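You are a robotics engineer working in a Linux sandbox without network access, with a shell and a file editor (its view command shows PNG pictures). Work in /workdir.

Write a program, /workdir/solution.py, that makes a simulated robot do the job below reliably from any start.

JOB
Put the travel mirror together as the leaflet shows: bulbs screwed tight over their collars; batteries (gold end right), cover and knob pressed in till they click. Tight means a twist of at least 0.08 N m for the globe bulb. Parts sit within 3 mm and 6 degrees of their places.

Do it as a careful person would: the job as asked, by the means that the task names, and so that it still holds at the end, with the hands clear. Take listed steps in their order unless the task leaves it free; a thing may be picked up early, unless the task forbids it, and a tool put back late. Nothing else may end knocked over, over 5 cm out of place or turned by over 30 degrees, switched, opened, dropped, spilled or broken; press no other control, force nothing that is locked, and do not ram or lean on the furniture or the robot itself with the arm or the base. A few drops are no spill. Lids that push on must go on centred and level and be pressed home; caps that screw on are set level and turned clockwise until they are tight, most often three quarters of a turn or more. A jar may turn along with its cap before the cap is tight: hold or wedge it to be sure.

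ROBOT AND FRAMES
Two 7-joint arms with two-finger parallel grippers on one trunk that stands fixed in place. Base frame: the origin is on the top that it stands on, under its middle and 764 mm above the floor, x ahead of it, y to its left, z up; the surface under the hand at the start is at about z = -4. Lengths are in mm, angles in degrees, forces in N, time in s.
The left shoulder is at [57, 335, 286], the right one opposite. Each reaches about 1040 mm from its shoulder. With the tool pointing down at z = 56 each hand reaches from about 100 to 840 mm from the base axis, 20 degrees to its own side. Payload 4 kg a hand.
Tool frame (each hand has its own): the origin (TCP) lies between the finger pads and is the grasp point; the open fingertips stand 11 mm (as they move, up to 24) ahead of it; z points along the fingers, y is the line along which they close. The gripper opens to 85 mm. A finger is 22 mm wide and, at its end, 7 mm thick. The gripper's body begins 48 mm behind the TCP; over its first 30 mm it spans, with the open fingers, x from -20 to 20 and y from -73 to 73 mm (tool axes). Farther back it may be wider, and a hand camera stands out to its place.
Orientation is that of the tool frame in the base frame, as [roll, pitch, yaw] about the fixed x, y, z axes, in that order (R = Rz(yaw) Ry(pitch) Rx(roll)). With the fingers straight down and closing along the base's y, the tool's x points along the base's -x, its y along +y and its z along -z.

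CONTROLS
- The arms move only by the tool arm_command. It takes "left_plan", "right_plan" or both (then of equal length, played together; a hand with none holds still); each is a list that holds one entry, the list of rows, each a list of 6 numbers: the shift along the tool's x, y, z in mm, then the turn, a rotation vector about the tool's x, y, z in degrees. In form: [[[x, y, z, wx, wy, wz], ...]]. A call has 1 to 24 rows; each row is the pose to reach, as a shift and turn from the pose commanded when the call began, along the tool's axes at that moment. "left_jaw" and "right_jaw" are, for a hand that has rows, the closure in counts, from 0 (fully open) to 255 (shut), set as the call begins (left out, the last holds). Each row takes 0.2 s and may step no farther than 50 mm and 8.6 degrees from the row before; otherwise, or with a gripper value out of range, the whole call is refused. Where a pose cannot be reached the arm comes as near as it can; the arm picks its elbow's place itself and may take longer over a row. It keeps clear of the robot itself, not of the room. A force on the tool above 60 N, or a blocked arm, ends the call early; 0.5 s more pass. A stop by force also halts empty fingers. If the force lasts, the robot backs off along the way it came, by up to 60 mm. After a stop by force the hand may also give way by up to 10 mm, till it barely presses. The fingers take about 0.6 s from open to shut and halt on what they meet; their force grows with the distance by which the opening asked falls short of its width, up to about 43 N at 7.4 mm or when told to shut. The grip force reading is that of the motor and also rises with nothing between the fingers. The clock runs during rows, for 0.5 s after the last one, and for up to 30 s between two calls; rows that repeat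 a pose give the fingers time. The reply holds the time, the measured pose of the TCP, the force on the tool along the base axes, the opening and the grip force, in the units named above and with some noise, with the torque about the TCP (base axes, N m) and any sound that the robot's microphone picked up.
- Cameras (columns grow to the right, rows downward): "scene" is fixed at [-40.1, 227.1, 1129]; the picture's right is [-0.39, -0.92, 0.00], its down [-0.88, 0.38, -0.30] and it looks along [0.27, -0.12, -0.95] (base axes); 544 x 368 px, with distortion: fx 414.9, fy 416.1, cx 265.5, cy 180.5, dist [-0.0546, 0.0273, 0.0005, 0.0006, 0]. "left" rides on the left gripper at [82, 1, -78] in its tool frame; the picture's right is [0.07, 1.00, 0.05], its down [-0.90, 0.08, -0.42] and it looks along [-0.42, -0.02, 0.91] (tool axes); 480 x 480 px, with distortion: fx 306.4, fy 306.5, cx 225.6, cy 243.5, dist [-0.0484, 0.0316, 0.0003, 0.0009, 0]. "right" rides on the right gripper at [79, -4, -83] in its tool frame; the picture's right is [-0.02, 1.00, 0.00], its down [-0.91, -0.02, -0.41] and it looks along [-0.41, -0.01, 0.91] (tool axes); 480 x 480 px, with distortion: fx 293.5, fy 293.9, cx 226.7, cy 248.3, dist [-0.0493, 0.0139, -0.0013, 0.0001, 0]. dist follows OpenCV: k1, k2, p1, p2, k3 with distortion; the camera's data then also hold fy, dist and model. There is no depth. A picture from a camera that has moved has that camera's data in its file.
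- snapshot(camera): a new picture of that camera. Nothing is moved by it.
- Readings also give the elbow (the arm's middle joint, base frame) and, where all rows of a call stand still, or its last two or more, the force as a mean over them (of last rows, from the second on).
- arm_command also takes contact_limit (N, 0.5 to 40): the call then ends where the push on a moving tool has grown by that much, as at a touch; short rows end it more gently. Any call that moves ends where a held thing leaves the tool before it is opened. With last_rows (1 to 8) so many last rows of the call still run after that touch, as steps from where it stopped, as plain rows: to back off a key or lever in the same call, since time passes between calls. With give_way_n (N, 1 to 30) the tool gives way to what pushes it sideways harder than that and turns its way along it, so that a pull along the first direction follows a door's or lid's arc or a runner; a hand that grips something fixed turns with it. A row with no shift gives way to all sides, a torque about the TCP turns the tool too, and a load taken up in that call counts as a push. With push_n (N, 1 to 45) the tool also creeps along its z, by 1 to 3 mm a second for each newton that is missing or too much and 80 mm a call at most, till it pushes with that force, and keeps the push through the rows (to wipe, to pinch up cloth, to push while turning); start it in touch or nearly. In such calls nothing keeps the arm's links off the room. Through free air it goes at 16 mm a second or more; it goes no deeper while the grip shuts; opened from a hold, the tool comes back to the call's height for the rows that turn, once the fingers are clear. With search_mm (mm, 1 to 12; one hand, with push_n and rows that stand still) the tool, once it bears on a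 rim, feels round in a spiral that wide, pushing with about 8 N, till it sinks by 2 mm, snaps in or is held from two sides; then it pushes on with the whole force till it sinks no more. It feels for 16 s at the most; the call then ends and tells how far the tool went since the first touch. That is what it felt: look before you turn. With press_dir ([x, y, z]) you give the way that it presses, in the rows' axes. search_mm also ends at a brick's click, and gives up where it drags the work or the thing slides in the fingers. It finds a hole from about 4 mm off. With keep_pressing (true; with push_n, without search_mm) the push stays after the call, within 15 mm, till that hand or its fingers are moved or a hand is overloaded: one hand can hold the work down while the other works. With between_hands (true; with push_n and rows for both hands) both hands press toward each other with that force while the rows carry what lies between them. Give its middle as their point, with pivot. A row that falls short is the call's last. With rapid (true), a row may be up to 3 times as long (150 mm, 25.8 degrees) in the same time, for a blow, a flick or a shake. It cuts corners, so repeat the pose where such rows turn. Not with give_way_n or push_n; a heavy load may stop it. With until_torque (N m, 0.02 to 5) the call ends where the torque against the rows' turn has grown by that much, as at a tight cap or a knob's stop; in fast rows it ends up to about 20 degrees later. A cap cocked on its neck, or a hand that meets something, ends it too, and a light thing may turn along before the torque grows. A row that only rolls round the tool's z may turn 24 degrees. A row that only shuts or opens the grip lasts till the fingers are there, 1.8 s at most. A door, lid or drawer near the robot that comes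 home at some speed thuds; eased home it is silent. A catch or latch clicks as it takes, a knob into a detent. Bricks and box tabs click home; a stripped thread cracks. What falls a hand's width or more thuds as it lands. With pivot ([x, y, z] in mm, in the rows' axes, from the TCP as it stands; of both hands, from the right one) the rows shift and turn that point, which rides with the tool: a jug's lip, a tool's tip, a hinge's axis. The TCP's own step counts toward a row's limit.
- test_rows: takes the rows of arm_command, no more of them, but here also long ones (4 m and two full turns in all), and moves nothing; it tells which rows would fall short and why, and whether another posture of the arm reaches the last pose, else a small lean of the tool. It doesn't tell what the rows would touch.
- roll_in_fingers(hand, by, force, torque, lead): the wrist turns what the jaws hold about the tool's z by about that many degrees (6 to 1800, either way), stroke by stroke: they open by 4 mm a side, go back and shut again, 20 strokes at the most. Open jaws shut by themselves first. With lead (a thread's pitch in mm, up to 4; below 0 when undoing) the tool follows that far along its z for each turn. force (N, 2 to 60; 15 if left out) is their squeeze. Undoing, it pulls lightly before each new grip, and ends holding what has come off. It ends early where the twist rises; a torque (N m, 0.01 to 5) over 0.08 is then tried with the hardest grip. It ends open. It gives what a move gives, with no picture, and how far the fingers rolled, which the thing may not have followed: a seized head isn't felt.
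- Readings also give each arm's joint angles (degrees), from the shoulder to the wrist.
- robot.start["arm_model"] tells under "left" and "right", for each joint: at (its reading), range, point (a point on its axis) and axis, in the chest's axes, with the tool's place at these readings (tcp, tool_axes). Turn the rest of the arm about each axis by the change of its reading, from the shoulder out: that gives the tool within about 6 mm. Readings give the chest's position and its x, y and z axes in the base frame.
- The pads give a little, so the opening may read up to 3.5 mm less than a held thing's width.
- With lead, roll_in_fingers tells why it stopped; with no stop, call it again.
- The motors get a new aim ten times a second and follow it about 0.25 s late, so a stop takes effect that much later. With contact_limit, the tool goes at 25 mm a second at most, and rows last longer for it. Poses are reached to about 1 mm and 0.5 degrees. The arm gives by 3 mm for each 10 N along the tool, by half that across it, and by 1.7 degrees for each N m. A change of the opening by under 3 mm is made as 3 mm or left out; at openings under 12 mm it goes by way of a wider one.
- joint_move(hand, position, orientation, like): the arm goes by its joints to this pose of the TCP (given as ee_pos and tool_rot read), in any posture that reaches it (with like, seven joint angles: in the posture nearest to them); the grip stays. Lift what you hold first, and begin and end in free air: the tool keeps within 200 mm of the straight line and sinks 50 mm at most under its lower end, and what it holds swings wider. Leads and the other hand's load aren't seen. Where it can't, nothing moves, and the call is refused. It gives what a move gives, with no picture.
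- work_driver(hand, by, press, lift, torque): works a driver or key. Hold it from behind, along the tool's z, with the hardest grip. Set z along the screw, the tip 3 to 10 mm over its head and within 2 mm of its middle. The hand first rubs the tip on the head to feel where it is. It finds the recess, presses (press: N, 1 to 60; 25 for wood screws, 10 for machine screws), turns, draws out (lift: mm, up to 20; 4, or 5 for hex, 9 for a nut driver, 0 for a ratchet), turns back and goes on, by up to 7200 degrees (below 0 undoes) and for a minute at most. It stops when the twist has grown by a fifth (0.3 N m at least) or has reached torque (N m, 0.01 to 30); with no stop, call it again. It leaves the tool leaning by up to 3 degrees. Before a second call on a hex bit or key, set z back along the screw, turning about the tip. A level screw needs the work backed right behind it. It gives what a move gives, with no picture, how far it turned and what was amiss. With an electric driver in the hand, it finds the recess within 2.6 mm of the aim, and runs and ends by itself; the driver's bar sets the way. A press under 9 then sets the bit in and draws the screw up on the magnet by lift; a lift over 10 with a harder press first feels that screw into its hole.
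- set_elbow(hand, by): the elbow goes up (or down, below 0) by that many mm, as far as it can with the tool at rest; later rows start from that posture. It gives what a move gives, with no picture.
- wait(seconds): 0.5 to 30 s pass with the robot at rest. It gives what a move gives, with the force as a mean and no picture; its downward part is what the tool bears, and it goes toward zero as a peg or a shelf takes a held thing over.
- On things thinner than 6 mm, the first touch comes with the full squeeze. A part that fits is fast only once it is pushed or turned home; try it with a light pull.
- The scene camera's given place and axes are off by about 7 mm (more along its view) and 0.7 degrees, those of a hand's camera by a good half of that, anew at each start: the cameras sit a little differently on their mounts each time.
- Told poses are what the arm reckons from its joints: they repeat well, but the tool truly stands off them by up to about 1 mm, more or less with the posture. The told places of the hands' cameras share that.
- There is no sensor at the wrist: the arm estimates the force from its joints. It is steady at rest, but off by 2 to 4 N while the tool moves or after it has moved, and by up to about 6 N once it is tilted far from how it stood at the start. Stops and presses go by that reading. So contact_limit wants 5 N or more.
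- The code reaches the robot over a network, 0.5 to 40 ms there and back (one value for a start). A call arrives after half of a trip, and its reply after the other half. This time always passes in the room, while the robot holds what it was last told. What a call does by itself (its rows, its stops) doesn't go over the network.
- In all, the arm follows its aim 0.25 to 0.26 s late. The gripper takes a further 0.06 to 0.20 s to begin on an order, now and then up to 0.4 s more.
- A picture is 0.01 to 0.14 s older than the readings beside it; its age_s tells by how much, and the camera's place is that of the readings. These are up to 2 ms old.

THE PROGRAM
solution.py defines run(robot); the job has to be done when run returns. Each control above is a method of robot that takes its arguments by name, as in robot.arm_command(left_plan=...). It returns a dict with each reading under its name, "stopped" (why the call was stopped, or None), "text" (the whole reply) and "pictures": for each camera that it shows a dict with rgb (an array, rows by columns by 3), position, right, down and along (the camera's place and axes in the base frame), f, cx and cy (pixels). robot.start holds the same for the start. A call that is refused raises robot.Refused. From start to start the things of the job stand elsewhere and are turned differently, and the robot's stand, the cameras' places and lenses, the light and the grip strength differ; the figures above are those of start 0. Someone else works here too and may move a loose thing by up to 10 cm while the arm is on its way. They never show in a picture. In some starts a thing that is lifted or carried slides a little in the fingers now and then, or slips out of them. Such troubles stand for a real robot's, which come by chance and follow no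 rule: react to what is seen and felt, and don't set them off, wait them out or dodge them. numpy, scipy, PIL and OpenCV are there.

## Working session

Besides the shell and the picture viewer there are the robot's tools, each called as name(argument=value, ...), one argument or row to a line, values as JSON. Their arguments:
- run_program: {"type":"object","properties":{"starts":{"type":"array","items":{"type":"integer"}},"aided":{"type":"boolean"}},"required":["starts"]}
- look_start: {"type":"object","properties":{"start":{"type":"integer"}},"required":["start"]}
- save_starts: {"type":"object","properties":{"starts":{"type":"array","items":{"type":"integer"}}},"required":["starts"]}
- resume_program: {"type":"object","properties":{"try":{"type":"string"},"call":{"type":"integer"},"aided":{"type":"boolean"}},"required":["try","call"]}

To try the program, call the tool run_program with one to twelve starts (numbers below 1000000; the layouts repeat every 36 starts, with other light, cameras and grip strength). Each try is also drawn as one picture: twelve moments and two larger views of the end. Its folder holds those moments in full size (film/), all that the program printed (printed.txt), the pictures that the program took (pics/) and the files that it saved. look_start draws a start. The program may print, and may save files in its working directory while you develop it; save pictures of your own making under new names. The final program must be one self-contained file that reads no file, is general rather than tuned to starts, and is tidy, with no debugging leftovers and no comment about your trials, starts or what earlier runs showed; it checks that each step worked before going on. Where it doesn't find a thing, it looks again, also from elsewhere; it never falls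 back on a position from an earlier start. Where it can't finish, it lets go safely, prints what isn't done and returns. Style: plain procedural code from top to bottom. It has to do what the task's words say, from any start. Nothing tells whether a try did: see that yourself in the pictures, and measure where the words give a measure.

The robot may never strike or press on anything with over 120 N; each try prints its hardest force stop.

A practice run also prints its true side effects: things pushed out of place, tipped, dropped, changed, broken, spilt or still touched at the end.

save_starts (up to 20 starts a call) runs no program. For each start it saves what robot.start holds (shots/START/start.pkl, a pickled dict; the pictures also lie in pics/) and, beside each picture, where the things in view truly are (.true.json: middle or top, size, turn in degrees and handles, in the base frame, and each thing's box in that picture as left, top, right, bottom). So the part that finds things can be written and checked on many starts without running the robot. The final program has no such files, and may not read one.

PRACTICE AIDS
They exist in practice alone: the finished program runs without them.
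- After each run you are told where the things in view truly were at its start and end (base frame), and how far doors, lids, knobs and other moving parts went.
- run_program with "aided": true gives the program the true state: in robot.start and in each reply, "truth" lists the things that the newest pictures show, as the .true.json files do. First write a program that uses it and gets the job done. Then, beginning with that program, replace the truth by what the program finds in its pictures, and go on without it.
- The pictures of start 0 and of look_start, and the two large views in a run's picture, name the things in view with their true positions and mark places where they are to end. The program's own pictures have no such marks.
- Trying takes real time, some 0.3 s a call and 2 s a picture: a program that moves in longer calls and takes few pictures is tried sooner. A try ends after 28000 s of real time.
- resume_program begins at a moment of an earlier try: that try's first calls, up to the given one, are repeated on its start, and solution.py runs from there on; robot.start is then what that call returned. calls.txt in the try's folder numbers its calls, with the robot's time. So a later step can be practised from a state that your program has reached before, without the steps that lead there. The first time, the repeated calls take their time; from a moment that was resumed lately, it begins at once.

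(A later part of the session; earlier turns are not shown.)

```bash
cd /workdir; cat dev/src/60_parts.py dev/src/70_plan.py
```

```text
# ---------------------------------------------------------------- finding the parts

def along_edges(picture, pixels, normals):
    """Near 1 where the picture has an edge with that normal, near 0 or below elsewhere."""
    x, y = normals[..., 0], normals[..., 1]
    return dot(sample(picture.grain, pixels), np.stack([x * x - y * y, 2 * x * y], -1))


def ring_score(picture, middles, first, second):
    """How well circles with these middles and radius vectors lie on edges."""
    at = project(picture, middles).astype(np.float32)
    a, b = (project(picture, middles + radius).astype(np.float32) - at for radius in (first, second))
    return np.mean([-along_edges(picture, at + a * x + b * y, unit(b * x - a * y))
                    for x, y, _ in circle(1, 0, count=20).astype(np.float32)], axis=0)


def peaks(score, least, most):
    """The grid places of the highest local maxima."""
    score = score.astype(np.float32)
    places = np.argwhere((score > least) & (score == cv2.dilate(score, np.ones((9, 9), np.uint8))))
    return sorted(map(tuple, places), key=lambda place: -score[place])[:most]


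def resting(picture, point, height):
    """Where the line of sight through the point passes that high over the ground."""
    eye = spot(viewpoint(picture))
    levels = S.kit[2, 3] + S.scale * np.array([0, TRAY_LEVEL, MAT_LEVEL, TABLE_LEVEL])
    points = eye + np.outer((levels + height * S.scale - eye[2]) / (point[2] - eye[2]), point - eye)
    return points[np.argmax(ground_level(points) >= levels - 0.1)]


def ground_view(picture, height):
    """The plan view of what the picture shows about that high over the mat."""
    eye = viewpoint(picture)
    level = S.kit[2, 3] + S.scale * (MAT_LEVEL + height)
    span = (level - eye[2, 3]) / min(eye[2, 2], -0.5)
    middle = (spot(eye) + span * eye[:3, 2]) * (X + Y) + level * Z
    return plan_view(picture, middle, min(span, 340), 2)


def round_guesses(picture, kind):
    radius, height = KINDS[kind].width / 2 * S.scale, {"bulb": 24, "collar": 13, "knob": 15}[kind]
    points, colours, seen = ground_view(picture, height)
    middles, score = points[seen], np.zeros(seen.shape)
    if kind == "bulb":
        sight = unit(middles - spot(viewpoint(picture)))
        first = unit(np.cross(sight, Y))
        score[seen] = ring_score(picture, middles, radius * first, radius * np.cross(sight, first))
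        return [shift(resting(picture, points[place], 20)) for place in peaks(score, 0.42, 10)]
    radii = [radius, 11.1 * S.scale] if kind == "collar" else [radius]
    score[seen] = np.mean([ring_score(picture, middles, r * X, r * Y) for r in radii], axis=0)
    return [shift(resting(picture, points[place], 16) - 8 * S.scale * Z) for place in peaks(score, 0.42, 20)]


def battery_guesses(picture):
    points, colours, seen = ground_view(picture, 7)
    blueness = np.log((picture.rgb[..., 2] + 15) / (picture.rgb[..., 0] + 15))
    plan = sample(cv2.GaussianBlur(blueness, (0, 0), 2), project(picture, points))
    trials = combined(turn(Z, np.arange(0, 360, 10)), shift(np.outer(np.arange(-6, 25, 2), X)))
    blue, gold = (S.scale * box(a, b, -3, 3, 1, 2) for a, b in ((-21, 3), (11, 21)))
    guesses = []
    for place in peaks((plan - np.median(plan[seen])) * seen, 0.35, 14):
        poses = shift(resting(picture, points[place], 7)) @ trials
        at_blue, at_gold = (sample(blueness, project(picture, apply(poses, end))) for end in (blue, gold))
        contrast = at_blue.mean(1) - at_gold.mean(1)
        if contrast.max() > 0.7:
            poses = combined(poses[np.argsort(-contrast)[:12]], shift(np.outer([-1.5, 0, 1.5], Y)))
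            guesses.append(max(poses, key=lambda pose: edge_votes(picture, KINDS["battery"].shape, pose)[1].sum()))
    return guesses


def cover_guesses(picture):
    points, colours, seen = ground_view(picture, 16)
    light, guesses = np.log(colours.min(2) + 20), []
    middle = np.array(seen.shape) / 2
    for yaw in np.arange(0, 180, 2.0):
        rotation = cv2.getRotationMatrix2D(middle, yaw, 1)
        rows, known = (cv2.blur(cv2.warpAffine(image, rotation, seen.shape), (3, 1))
                       for image in (light, seen.astype(np.float32)))
        ridge = cv2.erode(rows, np.ones((9, 1))) - np.maximum(np.roll(rows, 10, 0), np.roll(rows, -10, 0))
        votes = np.clip(ridge / 0.08 - 1, -1, 1) * (cv2.erode(known, np.ones((21, 1))) > 0.99)
        score = cv2.blur(votes, (int(119 * S.scale), 3), borderType=cv2.BORDER_CONSTANT)
        place = cv2.invertAffineTransform(rotation) @ [*cv2.minMaxLoc(score)[3], 1]
        top = resting(picture, points[0, 0] + 2 * np.r_[place, 0], 19.4)
        guesses.append((score.max(), shift(top - 9.7 * S.scale * Z) @ turn(Z, yaw)))
    return [pose for score, pose in sorted(guesses, key=lambda guess: -guess[0])[:3] if score > 0.4]


def adjust(kind, pose, pictures, spreads, reaches=(4, 3, 2, 2), shape=None):
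    """Fits a part's pose to the pictures; the spreads are along and about the base axes."""
    def moved(values):
        return shift(values[:3]) @ turned(pose, turn(values[3:6]))

    def view(picture):
        to_camera = inv(viewpoint(picture))
        return picture, shape or KINDS[kind].shape, lambda values: to_camera @ scaled(moved(values))

    values, shares = fit([view(picture) for picture in pictures], spreads, reaches)
    return moved(values), shares


def edge_votes(picture, shape, pose):
    """The points of a shape's outline, and for each from 0 to 1 how surely an edge runs there."""
    placing = inv(viewpoint(picture)) @ scaled(pose)
    points, normals, shades = outline(picture, shape, placing)
    pixels = through_lens(picture, apply(placing, points))
    _, strength = nearest_edges(picture, pixels, normals, shades, 2)
    return points, np.maximum(along_edges(picture, pixels, normals), 0) * strength / (strength + 4)


def bulb_direction(globe, pictures):
    """The pose of a bulb whose globe is known: its base points where the pictures show one."""
    def evidence(pose, picture):
        points, votes = edge_votes(picture, KINDS["bulb"].shape, pose)
        sight = unit(spot(globe - viewpoint(picture)))
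        counted = points[:, 2] > -32.5
        if pose[:3, 2] @ sight > 0.8:  # seen against the globe, the metal base has to look dark
            disc = apply(scaled(globe @ swing(-Z, sight)), circle(14, 0))
            base = apply(scaled(pose), lathe([(4, -25), (4, -31)]))
            white, metal = (sample(picture.rgb, project(picture, area)).mean(1) for area in (disc, base))
            counted = (norm(points, axis=1) < 20.01) | (points[:, 2] < -22.1)
            votes = votes * np.where(points[:, 2] < -22.1, np.median(metal) < 0.7 * np.median(white), 1)
        return (votes - 0.25)[counted].sum()

    def score(pose):
        return sum(evidence(pose, picture) for picture in pictures)

    pose = max(combined(globe, turn(Z, np.arange(0, 360, 15)), turn(Y, [67, 90, 112, 140, 165])), key=score)
    pose = max(combined(pose, turn(X, np.arange(-10, 11, 5)), turn(Y, np.arange(-12, 13, 6))), key=score)
    in_hole = norm(spot(tray_hole(spot(globe)) - globe)[:2]) < 4.5
    return globe if in_hole and score(pose) < 1.15 * score(globe) else pose


def tray_hole(point):
    """The pose of a bulb that stands in the tray's hole nearest to the point."""
    holes = S.tray @ shift(S.scale * np.array([(*hole, TRAY_LEVEL + 21.6) for hole in TRAY_HOLES]))
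    return holes[norm(spot(holes) - point, axis=1).argmin()]


def confirm(kind, pose, picture):
    """Fits a guess to one picture. Returns the pose and the share of its outline that is there."""
    reaches = np.array([4, 3, 2, 2]) * np.sqrt(picture.focal[0] / norm(spot(pose - viewpoint(picture))))
    shape = KINDS[kind].shape[:1] if kind == "bulb" else None
    tilt = 0.01 if kind in ("cover", "bulb") else 8
    pose, shares = adjust(kind, pose, [picture], [3, 3, 2, tilt, tilt, 6 * (kind in LONG) + 0.01], reaches, shape)
    return pose, shares[0]


def in_view(picture, kind, pose):
    points = apply(scaled(pose), KINDS[kind].shape[0][0])
    eye = spot(viewpoint(picture))
    return (is_clear(picture, project(picture, points)).mean() > (0.6 if kind == "cover" else 0.85)
            and unit(eye - spot(pose))[2] > 0.55 and not hidden(spot(pose), eye))


def loose(kind=None):
    return [part for part in S.parts if part.seat is None and kind in (None, part.kind)]


def free_seats(kind):
    return [seat for seat in KINDS[kind].seats if all(part.seat != seat for part in S.parts)]


def forget(part):
    S.parts = [other for other in S.parts if other is not part]


def sightings(picture):
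    """The loose parts that one picture shows."""
    found = []
    for kind in filter(free_seats, KINDS):
        finder = {"battery": battery_guesses, "cover": cover_guesses}.get(kind)
        for guess in finder(picture) if finder else round_guesses(picture, kind):
            pose, share = confirm(kind, guess, picture)
            if share > KINDS[kind].least_share and in_view(picture, kind, pose):
                found.append(SimpleNamespace(kind=kind, pose=pose, share=share, seat=None, proud=0, done=False,
                                             failures=0, span=norm(spot(pose - viewpoint(picture)))))
    taken = [column(on_mirror(*socket, 0), 8, -20, 80) for socket in SOCKETS]
    taken += [thing for part in S.parts if part.seat for thing in part_obstacles(part)]
    kept = []
    for part in sorted(found, key=lambda part: 0.25 * (part.kind == "knob") - part.share):
        if distance(spot(part.pose), taken) > 3:
            kept.append(part)
            taken += part_obstacles(part)
    return kept


def scan(picture):
    """Brings the list of loose parts up to date with a picture."""
    missed = loose()
    for seen in sightings(picture):
        same = [part for part in missed if norm(spot(part.pose - seen.pose)) < (60 if seen.kind == "cover" else 18)]
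        known = next((part for part in same if part.kind == seen.kind), None)
        missed = [part for part in missed if part is not known]
        worth, moved = seen.share - seen.span / 500, known and norm(spot(known.pose - seen.pose)) > 6
        if same and worth < max(part.share - part.span / 500 for part in same) and not (moved and seen.span < 330):
            continue
        if seen.kind == "bulb":
            seen.pose = bulb_direction(shift(spot(seen.pose)), [picture])
        if known:
            known.pose, known.share, known.span = seen.pose, seen.share, seen.span
        else:
            S.parts.append(seen)
    for part in missed:
        near = norm(spot(part.pose - viewpoint(picture))) < 290
        if near and in_view(picture, part.kind, part.pose):
            if confirm(part.kind, part.pose, picture)[1] < KINDS[part.kind].least_share - 0.1:
                forget(part)
    log("parts", *(f"{p.kind[:3]}{spot(p.pose)[:2].round().astype(int).tolist()}".replace(" ", "") for p in loose()))  #dev


def ground_under(part):
    return ground_level(apply(scaled(part.pose), KINDS[part.kind].shape[0][0]))


def measure(part, pictures):
    """Refines a loose part's pose from close pictures; it is taken to lie level unless it clearly doesn't."""
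    kind, pose = part.kind, part.pose
    spin = 5 * (kind in LONG) + 0.01
    if kind == "bulb":
        pose, shares = adjust(kind, shift(spot(pose)), pictures, [3, 3, 3, 0.01, 0.01, 0.01], (7, 5, 3, 2), BALL)
        pose = bulb_direction(pose, pictures)
        if pose[2, 2] < 0.99:
            pose, _ = adjust(kind, pose, pictures, [1, 1, 1, 4, 4, 4], (3, 2, 2))
    else:
        pose, shares = adjust(kind, pose, pictures, [3, 3, 1, 10, 10, spin], (6, 4, 3, 2))
        heading = shift(spot(pose)) @ turn(Z, atan2(pose[1, 0], pose[0, 0]))
        if kind in LONG:
            pose = heading @ turn(Y, acos(pose[2, 0]) - 90)
        levels = np.unique(ground_under(part)) + S.scale * KINDS[kind].seats[0][2]
        log("  free fit", levels - pose[2, 3], float(acos(pose[2, 2])), shares)  #dev
        least = shares.mean() - (0.3 if len(levels) == 1 else 0.12)
        for level in levels:
            flat = raised(heading, level - heading[2, 3])
            flat, flat_shares = adjust(kind, flat, pictures, [2, 2, 0.02, 0.01, 0.01, spin], (5, 3, 2, 2))
            if flat_shares.mean() > least:
                pose, shares, least = flat, flat_shares, flat_shares.mean()
    lowest = ground_under(part).min() + S.scale * min(KINDS[kind].seats[0][2], 20)
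    pose = raised(pose, max(lowest - pose[2, 3], 0))
    log("  measured", kind, spot(pose), float(acos(pose[2, 2])), shares, off_truth(kind, pose))  #dev
    if shares[-1] < 0.4:
        raise RuntimeError(f"the {kind} is not where it was seen")
    part.pose = pose


# ---------------------------------------------------------------- choosing grips

def grip_rows(part):
    """Ways to take the part by its sides: (tool poses, width between the pads, cost)."""
    kind, centre = part.kind, shift(spot(part.pose))
    width, axis = S.scale * KINDS[kind].width, part.pose[:3, 2]
    pitches = [0, 6, 12, 20, 30, 40]
    depth = S.scale * KINDS[kind].seats[0][2] - 2.7
    if kind in LONG:
        frames = part.pose @ turn(Z, [0, 180])
    elif abs(axis[2]) > 0.75:
        frames = centre @ swing(Z, axis * np.sign(axis[2])) @ turn(Z, np.arange(0, 360, 15))
    else:
        skews = [0, -20, 20, 180, 160, 200] if kind == "bulb" else [0, 180]
        frames = centre @ turn(Z, atan2(axis[1], axis[0]) + np.array(skews))
        pitches, depth = [0, 15, 30, 42, 52, 60], width / 2 - 3
    holds = [(frames, width, depth, 0)]
    if kind == "cover":  # off its middle, so that the camera sees one end
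        holds = [(frames @ shift(X * offset), width, depth, cost) for offset, cost in ((35, 0), (70, 2), (-35, 4))]
    if kind == "bulb":
        by_base = shift(-35 * S.scale * axis) @ frames[::3]
        holds = [(frames, width, width / 2 - 3, 0), (frames, width, 3, 4), (frames, width, -3, 16)]
        if abs(axis[2]) < 0.5:
            holds.append((by_base, 11.6 * S.scale, min(3, by_base[0, 2, 3] - centre[2, 3] + width / 2 - 2.5), 10))
    rows = []
    for frames, width, depth, cost in holds:
        for pitch in sorted({*pitches, *-np.array(pitches)}) if cost < 4 or kind == "cover" else (-12, 0, 12):
            past_middle = min(10, (depth - 11 * abs(np.sin(np.radians(pitch)))) / np.cos(np.radians(pitch)))
            tools = frames @ turn(Y, pitch) @ DOWN @ shift(Z * (past_middle - fingertip(width)))
            rows.append((tools, width, cost))
    return rows


def plan(part, places, most_lean, liking=None):
    """The best way for one hand to take the part and set it at one of these poses, or None."""
    best = None
    for hand in HANDS:
        for tools, width, cost in grip_rows(part):
            ends = places[None] @ (inv(part.pose) @ tools)[:, None]
            leans = acos(-ends[..., 2, 2])
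            if leans.min() > most_lean:
                continue
            costs = cost + 4 * (hand != S.working) + pose_cost(hand, tools, width + 10, part)
            costs += abs(posture(hand, tools).joints[:, 6]) / 200 + 3 * np.maximum(-tools[:, 2, 0], 0)
            costs += S.chance.random(len(costs)) * 2 * part.failures
            costs[leans.min(1) > most_lean] = np.inf
            for i in np.argsort(costs)[:3]:
                if costs[i] >= (best.cost if best else np.inf):
                    break
                usable = leans[i] <= most_lean
                totals = costs[i] + pose_cost(hand, ends[i, usable], width + 8, part) + 5 * leans[i, usable] / most_lean
                totals += abs(posture(hand, ends[i, usable]).joints[:, 6] - posture(hand, tools[i]).joints[6]) / 200
                totals += liking(hand, ends[i, usable]) if liking else 0
                if totals.min() < (best.cost if best else np.inf):
                    best = SimpleNamespace(cost=totals.min(), hand=hand, tool=tools[i], width=width,
                                           place=places[usable][totals.argmin()])
    return best


def plan_to_seat(part, seat):
    spins = {"battery": [0], "cover": [0, 180]}.get(part.kind, np.arange(0, 360, 15))

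    def liking(hand, tools):
        if part.kind == "bulb":  # leave the wrist room to screw
            return OUTWARD[hand] * posture(hand, tools).joints[:, 6] / 80 + 2
        return norm(spot(tools @ S.mount[hand] - S.mirror)[:, :2], axis=1) / 100

    return plan(part, on_mirror(*seat) @ turn(Z, spins), 13 if part.kind in ("battery", "bulb") else 21, liking)


def free_holes(part):
    """The poses of a bulb in those holes of the tray that are free and can be reached from above."""
    others = [thing for other in loose() if other is not part for thing in part_obstacles(other)]
    holes = [tray_hole(spot(S.tray @ shift(S.scale * np.r_[hole, 0]))) for hole in TRAY_HOLES]
    return [hole for hole in holes if distance(spot(hole), others) > 26
            and any(posture(hand, raised(hole, 12) @ DOWN).spare > 15 for hand in HANDS)]


def plan_to_tray(part):
    """A way to stand a lying bulb in the tray, where it can be taken from above."""
    holes = free_holes(part) if part.kind == "bulb" else []
    return plan(part, combined(holes, turn(Z, np.arange(0, 360, 20))), 66) if holes else None


def open_places(part):
    """For a few spots with room around them, the best first, the poses in which the part can rest there."""
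    spots = apply(scaled(S.kit), np.array([(x, y, 0) for x in range(-480, 481, 30) for y in range(-300, 181, 30)]))
    spots[:, 2] = ground_level(spots) + S.scale * min(KINDS[part.kind].seats[0][2], 20)
    things = obstacles(part) + S.unknown
    room = np.minimum(distance(spots, things), 80)
    reach = [posture(hand, shift(spots) @ DOWN).spare for hand in HANDS]
    cost = -room - np.minimum(reach, 110).sum(0) / 4 + norm(spots - spot(part.pose), axis=1) / 20
    usable = (room > 40) & (abs(inside(MAT, S.kit, spots)) > 30) & (np.max(reach, 0) > 15)
    chosen = []
    for point in spots[usable][np.argsort(cost[usable])]:
        if len(chosen) < 10 and all(norm(point - spot(other[0])) > 80 for other in chosen):
            places = shift(point) @ turn(Z, atan2(S.kit[1, 0], S.kit[0, 0]) + np.arange(0, 360, 30))
            places = places @ turn(Y, 68 * (part.kind == "bulb"))
            body = apply(scaled(places), np.array(KINDS[part.kind].balls, float)[:, :3])
            places = places[(distance(body, things).min(1) > 25) & (np.ptp(ground_level(body), axis=1) < 1)]
            chosen += [places] if len(places) else []
    return chosen


def plan_to_free_spot(part, seat):
    """A way to move an awkwardly placed part to an open spot, from which it can go on."""
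    for places in open_places(part):
        onward, pose = [], part.pose
        for part.pose in places if part.kind in (*LONG, "bulb") else places[:1]:
            way = plan_to_tray(part) if part.kind == "bulb" else plan_to_seat(part, seat)
            onward.append(way.cost if way else np.inf)
        part.pose = pose
        if np.isfinite(min(onward)):
            places = places[np.resize(onward, len(places)) < min(onward) + 8]
            rolls = turn(Z, np.arange(0, 360, 30) if part.kind == "bulb" else 0)
            way = plan(part, combined(places, rolls), 62)
            if way:
                return way
    return None


def next_move(part, seat):
    """The plan that brings a part into its seat or one step nearer, and which of these it does."""
    lying = part.kind == "bulb" and part.pose[2, 2] < 0.9
    way, goal = (plan_to_tray(part), "tray") if lying else (plan_to_seat(part, seat), "seat")
    if way is None:
        way, goal = plan_to_free_spot(part, seat), "spot"
    if way is None:
        raise RuntimeError(f"no way was found to take the {part.kind}")
    way.goal = goal
    log("plan", part.kind, goal, way.hand, "cost", float(way.cost), "lean", float(acos(-way.tool[2, 2])), "w", float(way.width), spot(way.place))  #dev
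    return way


def best_tool(tools, opening, skip, liking, hands=HANDS):
    """The hand and the one of these tool poses that suit best."""
    costs = {hand: pose_cost(hand, tools, opening, skip) + liking(hand, tools) + 5 * (hand != S.working) for hand in hands}
    hand = min(hands, key=lambda hand: costs[hand].min(initial=np.inf))
    if not np.isfinite(costs[hand]).any():
        raise RuntimeError("no hand can get there")
    return hand, tools[costs[hand].argmin()]
```

```bash
cd /workdir; cat dev/src/80_handle.py dev/src/90_job.py dev/src/95_dev.py; cat dev/lg.sh dev/build.py
```

```text
# ---------------------------------------------------------------- taking and setting down

def inspect(part, seat):
    """Looks closely at a loose part and measures it. Returns the pictures."""
    way = plan_to_seat(part, seat) if part.pose[2, 2] > 0.9 else plan_to_tray(part)
    hands, roll = ([way.hand], posture(way.hand, way.tool).joints[6]) if way else (HANDS, None)
    pictures = [look_at(spot(part.pose), 260 if part.kind == "cover" else 220, hands, roll)]
    scan(pictures[0])
    if all(other is not part for other in S.parts):
        scan(look_at(spot(part.pose), 340))
        raise RuntimeError(f"the {part.kind} is not where it was seen")
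    if part.pose[2, 2] < 0.99 if part.kind == "bulb" else np.ptp(ground_under(part)) > 1 or part.failures:
        pictures.append(look_at(spot(part.pose), 220, [S.working], roll, pictures))
    if part.kind == "bulb":
        follow_tray(pictures[0])
    measure(part, pictures)
    return pictures


def take(part, way, pictures):
    """Grips the part as planned, after a last look from just above it, and lifts it."""
    hand, before = way.hand, part.pose
    travel(hand, raised(way.tool, 45), way.width + 22, then=way.tool)
    picture = photograph(hand)
    measure(part, [other for other in pictures if other.camera == hand or part.kind == "bulb"] + [picture])
    if part.kind == "bulb":
        part.pose = shift(spot(part.pose - before)) @ turned(before, swing(before[:3, 2], part.pose[:3, 2]))
    tool = (shift(spot(part.pose - before)) if part.kind == "bulb" else part.pose @ inv(before)) @ way.tool
    if norm(turn_vector(inv(before) @ part.pose)) > 14:
        raise RuntimeError(f"the {part.kind} lies otherwise than it seemed")
    if move(hand, raised(tool, 32), tool, opening=way.width + 10, contact_limit=9):
        raise RuntimeError(f"the fingers met something on their way to the {part.kind}")
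    move(hand, opening=0, rest=1)
    if not -4 < reading(hand, "opening") - way.width < 2.5:
        raise RuntimeError(f"the fingers did not close on the {part.kind}'s sides")
    S.held, S.in_hand = part, inv(measured(hand)) @ part.pose
    if way.width < S.scale * KINDS[part.kind].width or part.kind != "bulb":  # the pads square it up
        axis = S.in_hand[:3, 0 if part.kind in LONG else 2]
        S.in_hand = turned(S.in_hand, swing(axis, unit(axis * (X + Z))))
    S.in_hand[1, 3] = 0
    if move(hand, raised(tool, 20), contact_limit=12):
        raise RuntimeError(f"the {part.kind} is held fast")


def check_grip(picture):
    """Measures how the held part sits in the fingers, as it may have slid."""
    part, believed = S.held, S.in_hand
    to_camera = inv(S.mount[picture.camera] @ S.eye[picture.camera])
    shape, pitches = (BALL, [0]) if part.kind == "bulb" else (KINDS[part.kind].shape, [0, -10, 10])
    spreads = [1.5, 0.3, 0.6, 0.01, 0.01 if part.kind == "bulb" else 1.5, 0.01]
    fits = []
    for x, z, pitch in [(x, z, pitch) for x in (0, -4, 4) for z in (0, -3, 3) for pitch in pitches]:
        start = shift([x, 0, z]) @ turned(believed, turn(Y, pitch))

        def in_hand(values):
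            return shift(values[:3]) @ turned(start, turn(values[3:6]))

        values, shares = fit([(picture, shape, lambda values: to_camera @ scaled(in_hand(values)))], spreads, (6, 4, 3, 2))
        fits.append((shares[0] + 0.05 * (not fits) + 0.05 * (not pitch), in_hand(values)))
        if fits[0][0] > 0.9:
            break
    share, found = max(fits, key=lambda result: result[0])
    log("  in hand", spot(believed), "moved", spot(found - believed), turn_vector(found @ inv(believed)), float(share), len(fits))  #dev
    if share > 0.6:
        S.in_hand = found if norm(turn_vector(found @ inv(believed))) > 3 else shift(spot(found - believed)) @ believed
    part.pose = picture.tool @ S.in_hand
    hide_part(picture, part)


def lower(hand, place, limit=9):
    """Lowers the held part into a place until it bears. Returns how high above it that was."""
    tool = place @ inv(S.in_hand)
    free_move(hand, raised(tool, 26), step=25, rest=1)
    move(hand, raised(tool, -1.5), contact_limit=limit)
    return height_over(hand, place)


def height_over(hand, place):
    log("  over place", spot(measured(hand) @ S.in_hand - place))  #dev
    return (measured(hand) @ S.in_hand - place)[2, 3]


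def feel_in(hand, place):
    """Feels round for the opening with the held part. Returns how high above its place it then is."""
    move(hand, rest=1, push_n=9, search_mm=4, press_dir=(-S.aim[hand][2, :3]).tolist())
    ease(hand)
    return height_over(hand, place)


def ease(hand):
    """Takes the push off what the hand bears on."""
    move(hand, raised(S.aim[hand], measured(hand)[2, 3] - S.aim[hand][2, 3]), step=8)


def let_go(hand):
    if S.held:
        S.held.pose, S.held = measured(hand) @ S.in_hand, None
    move(hand, opening=reading(hand, "opening") + 9, rest=1)
    S.aim[hand] = measured(hand)
    move(hand, raised(S.aim[hand], 50), step=17)


def set_down(hand, place, in_hole):
    if lower(hand, place, 7) > 5 and (not in_hole or feel_in(hand, place) > 5):
        raise RuntimeError(f"the {S.held.kind} does not go down where it was to be set")
    let_go(hand)


# ---------------------------------------------------------------- fitting the parts

def push_in(hand, place):
    """Pushes a held battery, cover or knob into its seat, as hard as the grip allows."""
    kind, height = S.held.kind, lower(hand, place)
    if height > (8 if kind == "battery" else 5) and "snap" not in S.sounds:
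        height = feel_in(hand, place)
    if "snap" not in S.sounds:
        if height > 8:
            raise RuntimeError(f"the {kind} does not go into its seat")
        move(hand, raised(S.aim[hand], -height - 8), step=2.5, contact_limit=18)
        height_over(hand, place)  #dev
    ease(hand)


def press_home(part):
    """Presses on a part with the shut fingertips, harder and harder, until it clicks."""
    top = spot(raised(part.pose, S.scale * part.seat[2]))
    tools = combined(shift(top), turn(Z, np.arange(0, 360, 15)), turn(Y, [0, 8, 16]), DOWN @ shift(-Z * fingertip(0)))
    hand, above = best_tool(raised(tools, 18), 0, None, lambda hand, tools: (
        acos(-tools[:, 2, 2]) / 2 + norm(turn_vector(inv(S.aim[hand]) @ tools), axis=1) / 30))
    travel(hand, above, 0)
    move(hand, raised(above, -24), contact_limit=8)
    touch = measured(hand)  #dev
    for force in (22, 34, 44, 52):
        if "snap" not in S.sounds:
            deeper = (force - max(reading(hand, "force")[2], 0)) / 3.3
            move(hand, raised(S.aim[hand], -deeper), step=3, rest=1)
    log("  pressed", float(touch[2, 3] - above[2, 3] + 18), float(measured(hand)[2, 3] - above[2, 3] + 18), S.sounds)  #dev
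    move(hand, raised(above, 25), step=15)


def start_thread(hand, place):
    """Sets the held bulb in its socket and gives it a first half turn, so that the thread takes."""
    if lower(hand, place, 7) > 12.5 * S.scale and feel_in(hand, place) > 12.5 * S.scale:
        raise RuntimeError("the bulb does not go into its socket")
    tool = S.aim[hand]
    axis = shift(spot(tool @ S.in_hand))
    tools = axis @ turn(Z, -np.arange(8, 190, 8)) @ inv(axis) @ tool
    reachable = posture(hand, tools).spare > min(0, posture(hand, tool).spare)
    move(hand, *tools[:max(np.argmin(np.r_[reachable, False]), 1)], push_n=5, until_torque=0.3)
    height_over(hand, place)  #dev
    ease(hand)
    move(hand, raised(S.aim[hand], 2.5), step=1.3, rest=2)  #dev
    move(hand, raised(S.aim[hand], -2.5), step=1.3, rest=1)  #dev


def tighten(part):
    """Screws a started bulb in from above, stroke by stroke, until it withstands the twist twice."""
    width, lead = S.scale * KINDS["bulb"].width, S.scale * THREAD_LEAD
    grips = turn(Z, np.arange(0, 360, 15)) @ DOWN @ shift(Z * (10 - fingertip(width)))
    hand, tool = best_tool(part.pose @ grips, width + 8, part, lambda hand, tools: (
        abs(OUTWARD[hand] * posture(hand, tools).joints[:, 6] + 105) / 20))
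    grip = inv(part.pose) @ tool
    travel(hand, raised(tool, 48), width + 16, then=tool)
    offset = seen_offset(part)
    if offset is None or norm(offset[:2]) > 5:
        part.seat = None
        raise RuntimeError("the bulb does not stand upright in its socket")
    tool = part.pose @ grip
    if move(hand, raised(tool, 32), tool, opening=width + 8, contact_limit=9):
        raise RuntimeError("the fingers met something on their way to the bulb")
    for _ in range(8):
        move(hand, opening=width - 4, rest=1)
        if reading(hand, "grip_force") < 5:
            part.seat = None
            raise RuntimeError("the bulb is not in its socket")
        sweep = np.clip(165 - OUTWARD[hand] * reading(hand, "joint angles")[6], 60, 280)
        angles = np.linspace(0, sweep, 13)
        stroke = raised(tool @ turn(Z, angles), -lead * angles / 360)
        stopped = move(hand, *raised(stroke[1:], -0.7), angle=23.9, until_torque=TIGHT) or ""
        done = norm(turn_vector(inv(measured(hand)) @ stroke), axis=1).argmin()
        sunk = lead * angles[done] / 360
        tool, part.proud = raised(tool, -min(sunk, part.proud + 1)), max(part.proud - sunk, -1)
        if "torque" in stopped and move(hand, S.aim[hand] @ turn(Z, 15), angle=3.1, until_torque=TIGHT):
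            part.proud = 0
            move(hand, S.aim[hand] @ turn(Z, 1.5), rest=2)  #dev
            let_go(hand)
            return
        move(hand, stroke[done], opening=width + 7)
        move(hand, *tool @ turn(Z, angles[done::-1]), angle=23.9)
    raise RuntimeError("the bulb does not get tight")


def seen_offset(part):
    """Looks at a fitted part. Returns how far it is from where it should be, or None if it isn't seen."""
    picture = photograph(S.working)
    shape = BALL if part.kind == "bulb" else KINDS[part.kind].shape
    set_mirror(S.mirror)
    pose, shares = adjust(part.kind, part.pose, [picture], [1, 1, 1, 1, 1, 1], (9, 6, 3, 2), shape)
    follow_mirror(picture, part.seat)
    log("  in seat", part.kind, spot(inv(part.pose) @ pose), turn_vector(inv(part.pose) @ pose), shares, off_truth(part.kind, part.pose))  #dev
    return spot(inv(part.pose) @ pose) if shares[0] > 0.35 else None


# ---------------------------------------------------------------- the job

def begin(robot):
    vars(S).update(
        robot=robot, reply=robot.start, sounds="", working=None, held=None, in_hand=None, parts=[],
        kit=None, tray=None, mirror=None, scale=0.96, unknown=[], chance=np.random.default_rng(0),
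        eye={camera: np.eye(4) for camera in (*HANDS, "scene")}, aim={}, mount={}, shoulder={})
    for hand in HANDS:
        axis = robot.start["arm_model"][hand]["point"][0]
        S.shoulder[hand] = np.array([axis[0], axis[1], 0]) + robot.start["chest position"]
        S.aim[hand] = measured(hand)
        S.mount[hand] = inv(S.aim[hand]) @ camera_pose(robot.start["pictures"][hand])


def advance(part, seat):
    """Takes a loose part and sets it in the seat, or sets it down where it can be taken better."""
    pictures = inspect(part, seat)
    way = next_move(part, seat)
    local, hand = inv(S.mirror) @ way.place, way.hand
    take(part, way, pictures)
    tool = way.place @ inv(S.in_hand)
    travel(hand, raised(tool, 62), then=tool)
    picture = photograph(hand)
    check_grip(picture)
    if way.goal != "seat":
        set_down(hand, way.place, way.goal == "tray")
        return
    if not follow_mirror(picture, seat):
        find_mirror_again([hand])
        travel(hand, raised(S.mirror @ local @ inv(S.in_hand), 62))
    place, S.sounds = S.mirror @ local, ""
    if part.kind == "bulb":
        start_thread(hand, place)
    elif part.kind != "collar":
        push_in(hand, place)
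    elif lower(hand, place) > 4 and feel_in(hand, place) > 10:
        raise RuntimeError("the collar does not go over its socket")
    part.seat, part.proud = seat, height_over(hand, place) if part.kind == "bulb" else 0
    let_go(hand)
    finish(part)


def finish(part):
    """Presses or screws home a part that is in its seat, and checks that it sits right."""
    set_mirror(S.mirror)
    if part.kind == "bulb":
        tighten(part)
    elif part.kind != "collar" and "snap" not in S.sounds:
        press_home(part)
        if "snap" not in S.sounds:
            part.seat = None
            raise RuntimeError(f"the {part.kind} did not click")
    seen_offset(part)
    part.done = True


def recover():
    """After a failed step: lifts the hand clear and sets down what it still holds."""
    hand, part = S.working, S.held
    if hand is None:
        return
    if part is None or move(hand, raised(S.aim[hand], 30), contact_limit=8):
        let_go(hand)
        return
    part.pose = measured(hand) @ S.in_hand
    spins = turn(Z, np.arange(0, 360, 20))
    in_hole = part.kind == "bulb" and part.pose[2, 2] > 0.95
    places = combined(free_holes(part), spins) if in_hole else np.concatenate(open_places(part))
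    if part.kind == "bulb":
        places = places @ turn(Z, atan2(part.pose[2, 1], -part.pose[2, 0]))
    _, tool = best_tool(places @ inv(S.in_hand), reading(hand, "opening") + 9, part,
                        lambda hand, tools: 3 * S.chance.random(len(tools)), [hand])
    travel(hand, raised(tool, 62), then=tool)
    check_grip(photograph(hand))
    set_down(hand, places[norm(places - tool @ S.in_hand, axis=(1, 2)).argmin()], in_hole)


def search(kind):
    """Looks over the table, from near the hand outward, until it finds a loose part of that kind."""
    inner = [(x, y) for x in (-390, -130, 130, 390) for y in (-200, -20, 150)]
    outer = [(x, y) for x in (-590, 590) for y in (-250, 0, 250)] + [(x, y) for x in (-380, 380) for y in (-380, 380)]
    here = spot(S.aim[S.working or "left"])
    for ring in (inner, outer + [(-130, -380), (130, -380)]):
        for place in sorted((spot(on_kit(x, y, MAT_LEVEL)) for x, y in ring), key=lambda place: norm(place - here)):
            if loose(kind):
                return
            attempt(lambda: scan(look_at(place, S.chance.uniform(270, 340), roll=S.chance.uniform(-90, 90))))


def attempt(step, *arguments):
    """Runs one step. Returns whether it worked."""
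    try:
        step(*arguments)
    except (RuntimeError, S.robot.Refused) as trouble:
        print("Trouble:", trouble)
        return False
    return True


def fill(kind, seats):
    """Fits parts of one kind until these seats are taken."""
    searches = 0
    for _ in range(4 * len(seats) + 6):
        unfinished = [part for part in S.parts if part.kind == kind and part.seat and not part.done and part.failures < 6]
        free = [seat for seat in free_seats(kind) if seat in seats]
        dump(DEV.calls)  #dev
        if unfinished:
            part = unfinished[0]
            worked = attempt(finish, part)
        elif free and loose(kind):
            part = min(loose(kind), key=lambda part: part.failures - part.share - 0.9 * (part.pose[2, 2] > 0.9))
            log("=====", kind, spot(part.pose), "->", np.array(free[0]))  #dev
            worked = attempt(advance, part, free[part.failures % len(free)])
        elif free and searches < 2:
            log("===== search", kind)  #dev
            search(kind)
            searches += not loose(kind)
            continue
        else:
            return
        if not worked:
            part.failures += 1
            if not any(attempt(recover) for _ in range(4)):
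                raise RuntimeError(f"the {kind} could not be set down")
            if part.failures > 4 and part.seat is None:
                forget(part)


def assemble():
    for hand in sorted(HANDS, key=lambda hand: -OUTWARD[hand] * S.aim[hand][1, 3]):
        park(hand)
    for picture in survey(find_mirror()):
        scan(picture)
    fill("battery", KINDS["battery"].seats)
    if not free_seats("battery"):
        fill("cover", KINDS["cover"].seats)
    fill("knob", KINDS["knob"].seats)
    fill("collar", KINDS["collar"].seats)
    fill("bulb", [seat for seat, under in zip(KINDS["bulb"].seats, KINDS["collar"].seats)
                  if under not in free_seats("collar")])


def withdraw():
    """Lowers anything that is still held until it bears, lets go and takes the hand away."""
    if S.held:
        move(S.working, raised(S.aim[S.working], -S.aim[S.working][2, 3]), contact_limit=7)
        let_go(S.working)
    if S.working:
        park(S.working)


def run(robot):
    robot = recorder(robot)  #dev
    begin(robot)
    attempt(assemble)
    attempt(withdraw)
    for kind in KINDS:
        missing = len(KINDS[kind].seats) - sum(part.kind == kind and part.done for part in S.parts)
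        if missing:
            print(f"Not done: {missing} x {kind}.")




import pickle, time, copy
np.set_printoptions(precision=2, suppress=True, linewidth=250)
DEV = SimpleNamespace(file=None, calls=0, pics=[], t0=time.time())


def log(*a):
    line = ' '.join(' '.join(f'{x:.2f}' if isinstance(x, float) else str(x) for x in a).split())
    if DEV.file: DEV.file.write(line + '\n')
    elif getattr(DEV, 'echo', 0): __import__('builtins').print(line)


def print(*a):
    log('PRINT', *a)
    __import__('builtins').print(*a)


def off_truth(kind, pose):
    name = {'battery': 'battery', 'cover': 'battery cover', 'knob': 'dimmer knob', 'collar': 'chrome collar', 'bulb': 'globe bulb'}[kind]
    c = spot(pose) - (8 * S.scale * pose[:3, 2] if kind == 'bulb' else 0)
    T = [t for t in getattr(DEV, 'truth', None) or [] if t['name'] == name]
    if not T: return ''
    t = min(T, key=lambda t: norm(c - t['centre']))
    return f"TRUE err {(c - t['centre']).round(1)} tilt {t['tilt']}"


def dump(name, **extra):
    def light(v):
        if isinstance(v, SimpleNamespace) and hasattr(v, 'rgb'): return ('pic', v.number)
        if isinstance(v, list) and v and isinstance(v[0], SimpleNamespace) and hasattr(v[0], 'rgb'): return [light(x) for x in v]
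        return v
    if DEV.file:
        pickle.dump({k: light(v) for k, v in {**vars(S), **extra}.items() if k not in ('robot', 'dark')}, open(f'st_{name}.pkl', 'wb'))


_photograph = photograph


def photograph(camera):
    p = _photograph(camera)
    p.number = DEV.calls
    if DEV.file:
        state = {k: v for k, v in vars(S).items() if k not in ('robot', 'unknown', 'dark', 'pictures')}
        state['reply'] = {k: v for k, v in S.reply.items() if k not in ('pictures', 'text')}
        pickle.dump((p.number, camera, state, DEV.truth), DEV.rec); DEV.rec.flush()
    return p


def recorder(robot):
    DEV.file = open('log.txt', 'w', buffering=1)
    DEV.rec = open('rec.pkl', 'wb')

    def wrap(name):
        def call(**kw):
            try:
                r = getattr(robot, name)(**kw)
            except robot.Refused as e:
                DEV.calls += 1
                log(f'#{DEV.calls}', name, 'REFUSED', e)
                raise
            DEV.calls += 1
            if name == 'snapshot':
                DEV.truth = r.get('truth')
                log(f'#{DEV.calls} snapshot', kw['camera'])
            elif name == 'test_rows':
                if 'fall short' in r['text']: log(f'#{DEV.calls} test', r['text'][:260])
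            else:
                h = kw.get('hand') or ('left' if 'left_plan' in kw else 'right' if 'right_plan' in kw else S.working or 'left')
                extra = [l[:170] for l in r['text'].split('\n') if not l.startswith(('t:', 'left_', 'right_', 'chest', 'stopped', 'truth')) and 'joints allow' not in l]
                opts = {k.replace(h + '_', ''): (len(v[0]) if k.endswith('plan') else np.round(v, 1).tolist()) for k, v in kw.items() if k not in ('hand',)}
                log(f'#{DEV.calls} t{r["t"]:.0f}', name[:3], h[0], ','.join(f'{k[:4]}={v}' for k, v in opts.items()), 'p', r[h + '_ee_pos'], 'F', np.round(r[h + '_force']).astype(int),
                    'Tz', r[h + '_torque'][2], 'op', f'{r[h + "_opening"]:.1f}/{r[h + "_grip_force"]:.0f}', 'j', np.round(r[h + '_joint angles']).astype(int), (r['stopped'] or '')[:150], *extra)
            return r
        return call
    names = 'arm_command snapshot test_rows joint_move roll_in_fingers set_elbow wait'.split()
    return SimpleNamespace(start=robot.start, Refused=robot.Refused, **{n: wrap(n) for n in names})
#!/bin/bash
# lg.sh run from to
sed -n "$2,$3p" /workdir/runs/$1/log.txt | grep -v "^parts\|snapshot" | sed -e 's/stopped in row \([0-9]*\) ([a-z]* hand): the force on the tool changed by as much as was asked.*/TOUCH\1/' -e 's/ arm / /' -e 's/plan=/n/' | cut -c1-${4:-230}
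import glob,sys,re
final='final' in sys.argv
extra=[a for a in sys.argv[1:] if a.endswith('.py')]
src=''.join(open(f).read() for f in sorted(glob.glob('/workdir/dev/src/*.py')) if not(final and 'dev.py' in f))
if final: src=''.join(l for l in src.splitlines(True) if not l.rstrip().endswith('#dev')).rstrip()+'\n'
else: open('/workdir/dev/sol.py','w').write(src)
if 'lib' not in sys.argv: open('/workdir/solution.py','w').write(src+''.join(open(f).read() for f in extra))
compile(src,'s','exec'); print(len(src.splitlines()),'lines')
```

```bash
cd /workdir; ls runs | tail -14; ls runs/017_start37 | head -30; for s in 36 37 41 42 45 46 54 59 61 64 67 69; do echo "== $s"; grep -E "^(calibrate|mirror)" runs/017_start$s/log.txt | cut -c1-200; done
```

```text
015_start0
016_start0
017_start36
017_start37
017_start41
017_start42
017_start45
017_start46
017_start54
017_start59
017_start61
017_start64
017_start67
017_start69
calls.txt
film
film.png
log.txt
pics
printed.txt
rec.pkl
solution.py
st_109.pkl
st_127.pkl
st_136.pkl
st_149.pkl
st_158.pkl
st_166.pkl
st_174.pkl
st_187.pkl
st_196.pkl
st_210.pkl
st_228.pkl
st_246.pkl
st_255.pkl
st_268.pkl
st_287.pkl
st_298.pkl
st_310.pkl
st_324.pkl
st_351.pkl
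st_359.pkl
st_382.pkl
st_391.pkl
== 36
calibrate right [ 2.39 -4.4 -0.1 0.14 0.36 0.2 -2.28 7.04 11.7 -0.12 -0.03] 0.31 [1. 0.98 0.33]
calibrate right [-0.75 0.12 -6.78 -0.06 0.21 -0.23 0.45 1.21 2.05 0.21 0.01] 0.32 [1. 0.98 0.94 0.48 0.44 0.47]
mirror [326.97 95.13 24.28] -91.63 302.15
calibrate left [-3.65 -0.62 -0.84 -0.42 0.54 -0.11 1.63 -0.41 0.61 0.13 -0.02] 0.38 [1. 1. 0.99]
calibrate left [ 0.02 1.39 -6.6 0.01 -0.01 0.09 0.11 0.15 0.38 -0.09 0.02] 0.38 [1. 1. 0.99 0.48 0.48 0.44]
mirror [326.66 93.4 25.27] -91.58 300.76
== 37
calibrate left [-0.52 0.65 -0.45 0.09 0.24 -0.32 0.27 -0.51 12.63 0.38 -0.02] 0.35 [1. 0.97 0.98]
calibrate left [ 0.39 -0.22 4.86 0.07 -0.01 -0.22 -0.02 -0.38 -0.14 0.23 -0.02] 0.34 [1. 0.98 0.98 0.48 0.43 0.45]
mirror [282.97 -33.76 26.04] -90.90 295.56
calibrate right [ 1.64 0.94 0.97 -0.4 0.08 0.22 -0.07 -0. 0.1 -0.26 0.03] 0.37 [0.95 1. 0.98]
calibrate right [-0.55 2.29 0.49 0.1 -0. 0.19 -0.34 0.35 4.68 -0.17 -0.01] 0.36 [0.94 1. 0.98 0.21 0.23 0.24]
mirror [283.33 -33.36 30.83] -91.34 299.13
== 41
calibrate left [ -0.06 -2.59 0.97 -0.32 0.31 -0.08 1.6 -1.63 -15.17 0.18 0.04] 0.41 [1. 0.98 0.98]
calibrate left [-0.18 -0.6 3.46 -0. 0.02 -0.05 -0.09 -0.02 0.09 0.06 -0.01] 0.41 [1. 0.98 0.98 0.48 0.47 0.42]
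mirror [316.27 130.01 29.7 ] -81.67 315.49
calibrate right [-0.11 -1.56 -1.47 -0.09 0.22 0.17 0.29 -0.03 0.17 -0.19 -0.04] 0.26 [0.97 0.99 0.94]
calibrate right [ 1.22 -0.83 1.56 -0.02 -0.13 -0.01 0.03 0.11 -0.87 -0.04 -0. ] 0.26 [0.97 0.99 0.94 0.2 0.22 0.15]
mirror [316.4 129.7 29. ] -81.90 302.63
== 42
calibrate right [-0.67 4.66 0.2 -0.11 -0.1 -0.09 4.1 -3.76 10.93 0.08 -0.02] 0.48 [1. 0.98 0.97]
calibrate right [-0.14 0.09 -1.2 -0.02 0.02 -0.02 -0. -0.02 0.07 0.02 0. ] 0.47 [1. 0.98 0.97 0.47 0.44 0.47]
mirror [305.08 40.77 20.61] -92.87 300.97
calibrate left [ 1.93 -0.49 -0.23 -0.01 -0.42 0.16 -0.33 0.02 0.56 0.04 -0. ] 0.21 [1. 0.99 0.98]
calibrate left [ 0.17 -0.01 -0.58 -0.02 -0.03 0.02 0.01 0.02 0.04 -0.03 0. ] 0.20 [1. 0.99 0.98 0.49 0.46 0.44]
mirror [305.13 41.08 21.2 ] -92.86 300.22
== 45
calibrate right [ 0.87 -2.8 0.33 0.28 0.31 -0.18 3.49 4.24 -9.8 0.26 0.02] 0.23 [1. 1. 0.98]
calibrate right [-0.23 0.65 -1.96 0.02 0.03 -0.02 -0.15 0.05 0.53 0.03 0. ] 0.22 [1. 1. 0.98 0.46 0.41 0.48]
mirror [ 372.46 -325.2 29.03] -80.64 315.15
calibrate left [-5.36 -1.5 -0.42 0.06 0.01 0.12 -0.65 -0.75 2.12 -0.03 -0.01] 0.44 [0.96 1. 0.99]
calibrate left [-1.08 -1.1 -0.15 0.01 0.03 -0.01 0.73 0.51 -3.05 0.02 0.01] 0.43 [0.95 1. 0.99 0.48 0.48 0.48]
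mirror [ 372.25 -325.31 28.1 ] -80.66 316.19
== 46
calibrate left [ -0.26 -2.19 0.88 -0.41 -0.09 0.43 -0.73 0.46 -12.64 -0.47 0.03] 0.34 [1. 0.99 0.98]
calibrate left [-0.06 0.2 -0.73 -0. -0.02 0.11 -0.01 -0.05 -0.12 -0.11 0. ] 0.33 [1. 0.99 0.98 0.48 0.48 0.45]
mirror [292.77 142.98 22.97] -90.43 317.16
calibrate right [ 0.1 -1.67 -0.73 -0.11 0.12 0.11 0.83 -0.64 1.19 -0.07 -0.02] 0.52 [0.96 0.94 0.99]
calibrate right [ 0.37 -0.11 -6.15 -0.12 -0.02 -0.13 -0.14 0.51 0.42 0.12 0.02] 0.51 [0.97 0.94 0.99 0.43 0.48 0.35]
mirror [292.63 142.29 24.58] -90.39 315.66
== 54
calibrate left [ 0.26 -4.44 -0.97 -0.28 0.07 0.33 2. 2.05 6.55 -0.34 -0.01] 0.33 [1. 1. 0.98]
calibrate left [-0.29 0.18 -0.24 0. 0.08 -0.16 0.07 -0. 0.3 0.18 -0. ] 0.33 [1. 1. 0.98 0.48 0.48 0.46]
mirror [330.36 209.92 29.35] -104.33 302.68
calibrate right [ 2.9 -2.62 -1.06 -0.19 0.21 0.02 -1.09 -0.34 -0.49 -0.01 -0.02] 0.29 [0.99 1. 0.99]
calibrate right [-0.1 0.52 -7.37 -0.05 0.02 0.14 -0.21 0.23 -0.63 -0.13 0.02] 0.29 [0.99 1. 0.99 0.37 0.36 0.33]
mirror [330.58 211.21 28.23] -104.47 303.38
== 59
calibrate right [-1.99 -1.78 -0.67 0.27 0.28 0.15 -1.84 4.04 9.87 -0.08 -0.02] 0.42 [1. 0.98 0.94]
calibrate right [-0.1 0.04 0.89 0.01 0.01 -0.02 -0. -0.12 0.06 0.01 -0. ] 0.42 [1. 0.98 0.94 0.48 0.48 0.44]
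mirror [ 346.93 -145.39 23.16] -84.47 300.39
calibrate left [ 1.55 -3.92 -0.81 0.14 0.17 0.29 0.6 -0.8 -0.13 -0. -0. ] 0.48 [1. 0.96 0.98]
calibrate left [ 0.13 0.25 -0.68 0.01 -0.01 0.01 -0.03 -0.03 0.01 -0.02 0. ] 0.48 [1. 0.96 0.97 0.47 0.45 0.45]
mirror [ 346.16 -146.04 23.04] -84.49 300.27
== 61
calibrate left [ 2.75 0.95 0.3 -0.02 0.48 -0.04 -0.78 6.55 0.39 0.1 -0.01] 0.27 [0.97 0.98 0.99]
calibrate left [ 0.02 0.79 -6.14 -0.02 0.04 -0.1 -0.11 0.33 -0.14 0.11 0.02] 0.27 [0.97 0.98 0.99 0.46 0.49 0.49]
mirror [440.56 0.41 24.24] 129.36 311.99
calibrate right [-0.47 0.45 -0.41 -0.06 0.18 0.1 0.67 -0.75 0.59 0.04 -0.02] 0.30 [0.99 0.98 0.99]
calibrate right [-0.19 1.06 -5.26 0.02 0.02 0.01 0.04 0.16 0.22 -0.01 0.02] 0.30 [0.99 0.99 0.99 0.49 0.48 0.46]
mirror [440.56 1.33 25.05] 129.39 312.30
== 64
calibrate left [ 2.4 -0.18 4.27 -0.56 -0.47 -0.8 0.2 -1.6 -5.79 0.69 -0.01] 0.28 [1. 0.16 0.6 ]
calibrate left [ -0.5 1.42 2.05 -0.07 -0.38 -0.32 -3.63 -1.76 -20.93 0.24 0.05] 0.25 [1. 1. 0.99]
calibrate left [-0.06 -0.27 3.16 0.02 0. -0.01 -0.04 -0.14 0.14 0.01 -0.01] 0.25 [1. 1. 0.99 0.47 0.42 0.47]
mirror [377.21 136.7 27.2 ] -102.78 319.49
calibrate right [ 0.92 -2.66 -0.76 -0.27 0.15 -0.47 -0.21 -0.81 2.54 0.36 -0.01] 0.20 [0.99 0.99 0.99]
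calibrate right [ 0.55 0.65 -2.58 0.04 -0.13 0.22 0.05 0.06 0.16 -0.26 0.01] 0.19 [0.99 0.99 0.99 0.48 0.47 0.48]
mirror [376.51 137.01 29.9 ] -102.67 317.44
== 67
calibrate right [ 3.53 -2.85 0.07 -0.04 0.15 0.14 2.94 4.33 -4.63 -0.08 0.01] 0.40 [0.99 0.97 0.98]
calibrate right [-0.75 0.63 -0.73 0.03 0.09 -0.09 -0.17 -0.03 0.85 0.1 0. ] 0.40 [0.99 0.97 0.98 0.48 0.38 0.46]
mirror [ 334.03 -116.36 21.65] -89.45 310.68
calibrate left [ 2.74 -3.31 -0.41 -0.2 0.2 0.18 0.39 -1.14 -0.39 0.08 0. ] 0.27 [0.99 0.96 0.98]
calibrate left [-0.71 0.35 0.8 0.05 0.1 -0.06 -0.06 -0.14 0.29 0.09 -0. ] 0.27 [0.99 0.96 0.98 0.47 0.46 0.46]
mirror [ 332.76 -116.7 21.55] -89.28 310.29
== 69
calibrate left [-1.1 -0.22 -0.38 0.29 -0.14 0.29 -0.99 3.21 8.52 -0.29 -0.02] 0.31 [1. 0.98 0.99]
calibrate left [-0.01 0.03 0.84 0.02 -0. 0. -0.02 -0.07 0.02 -0. -0. ] 0.31 [1. 0.99 0.98 0.48 0.45 0.49]
mirror [348.85 111.57 27.77] -102.29 300.91
calibrate right [ 2.06 0.25 0.45 -0.08 0.17 -0.1 -0.45 -0.18 -0.68 -0.39 0.01] 0.25 [1. 0.99 0.99]
calibrate right [-0.62 -0.55 3.93 -0.02 0.05 -0.14 -0.06 -0.52 -0.07 0.14 -0.01] 0.25 [1. 0.99 0.99 0.47 0.48 0.41]
mirror [348.28 112.22 27.02] -102.54 301.06
```

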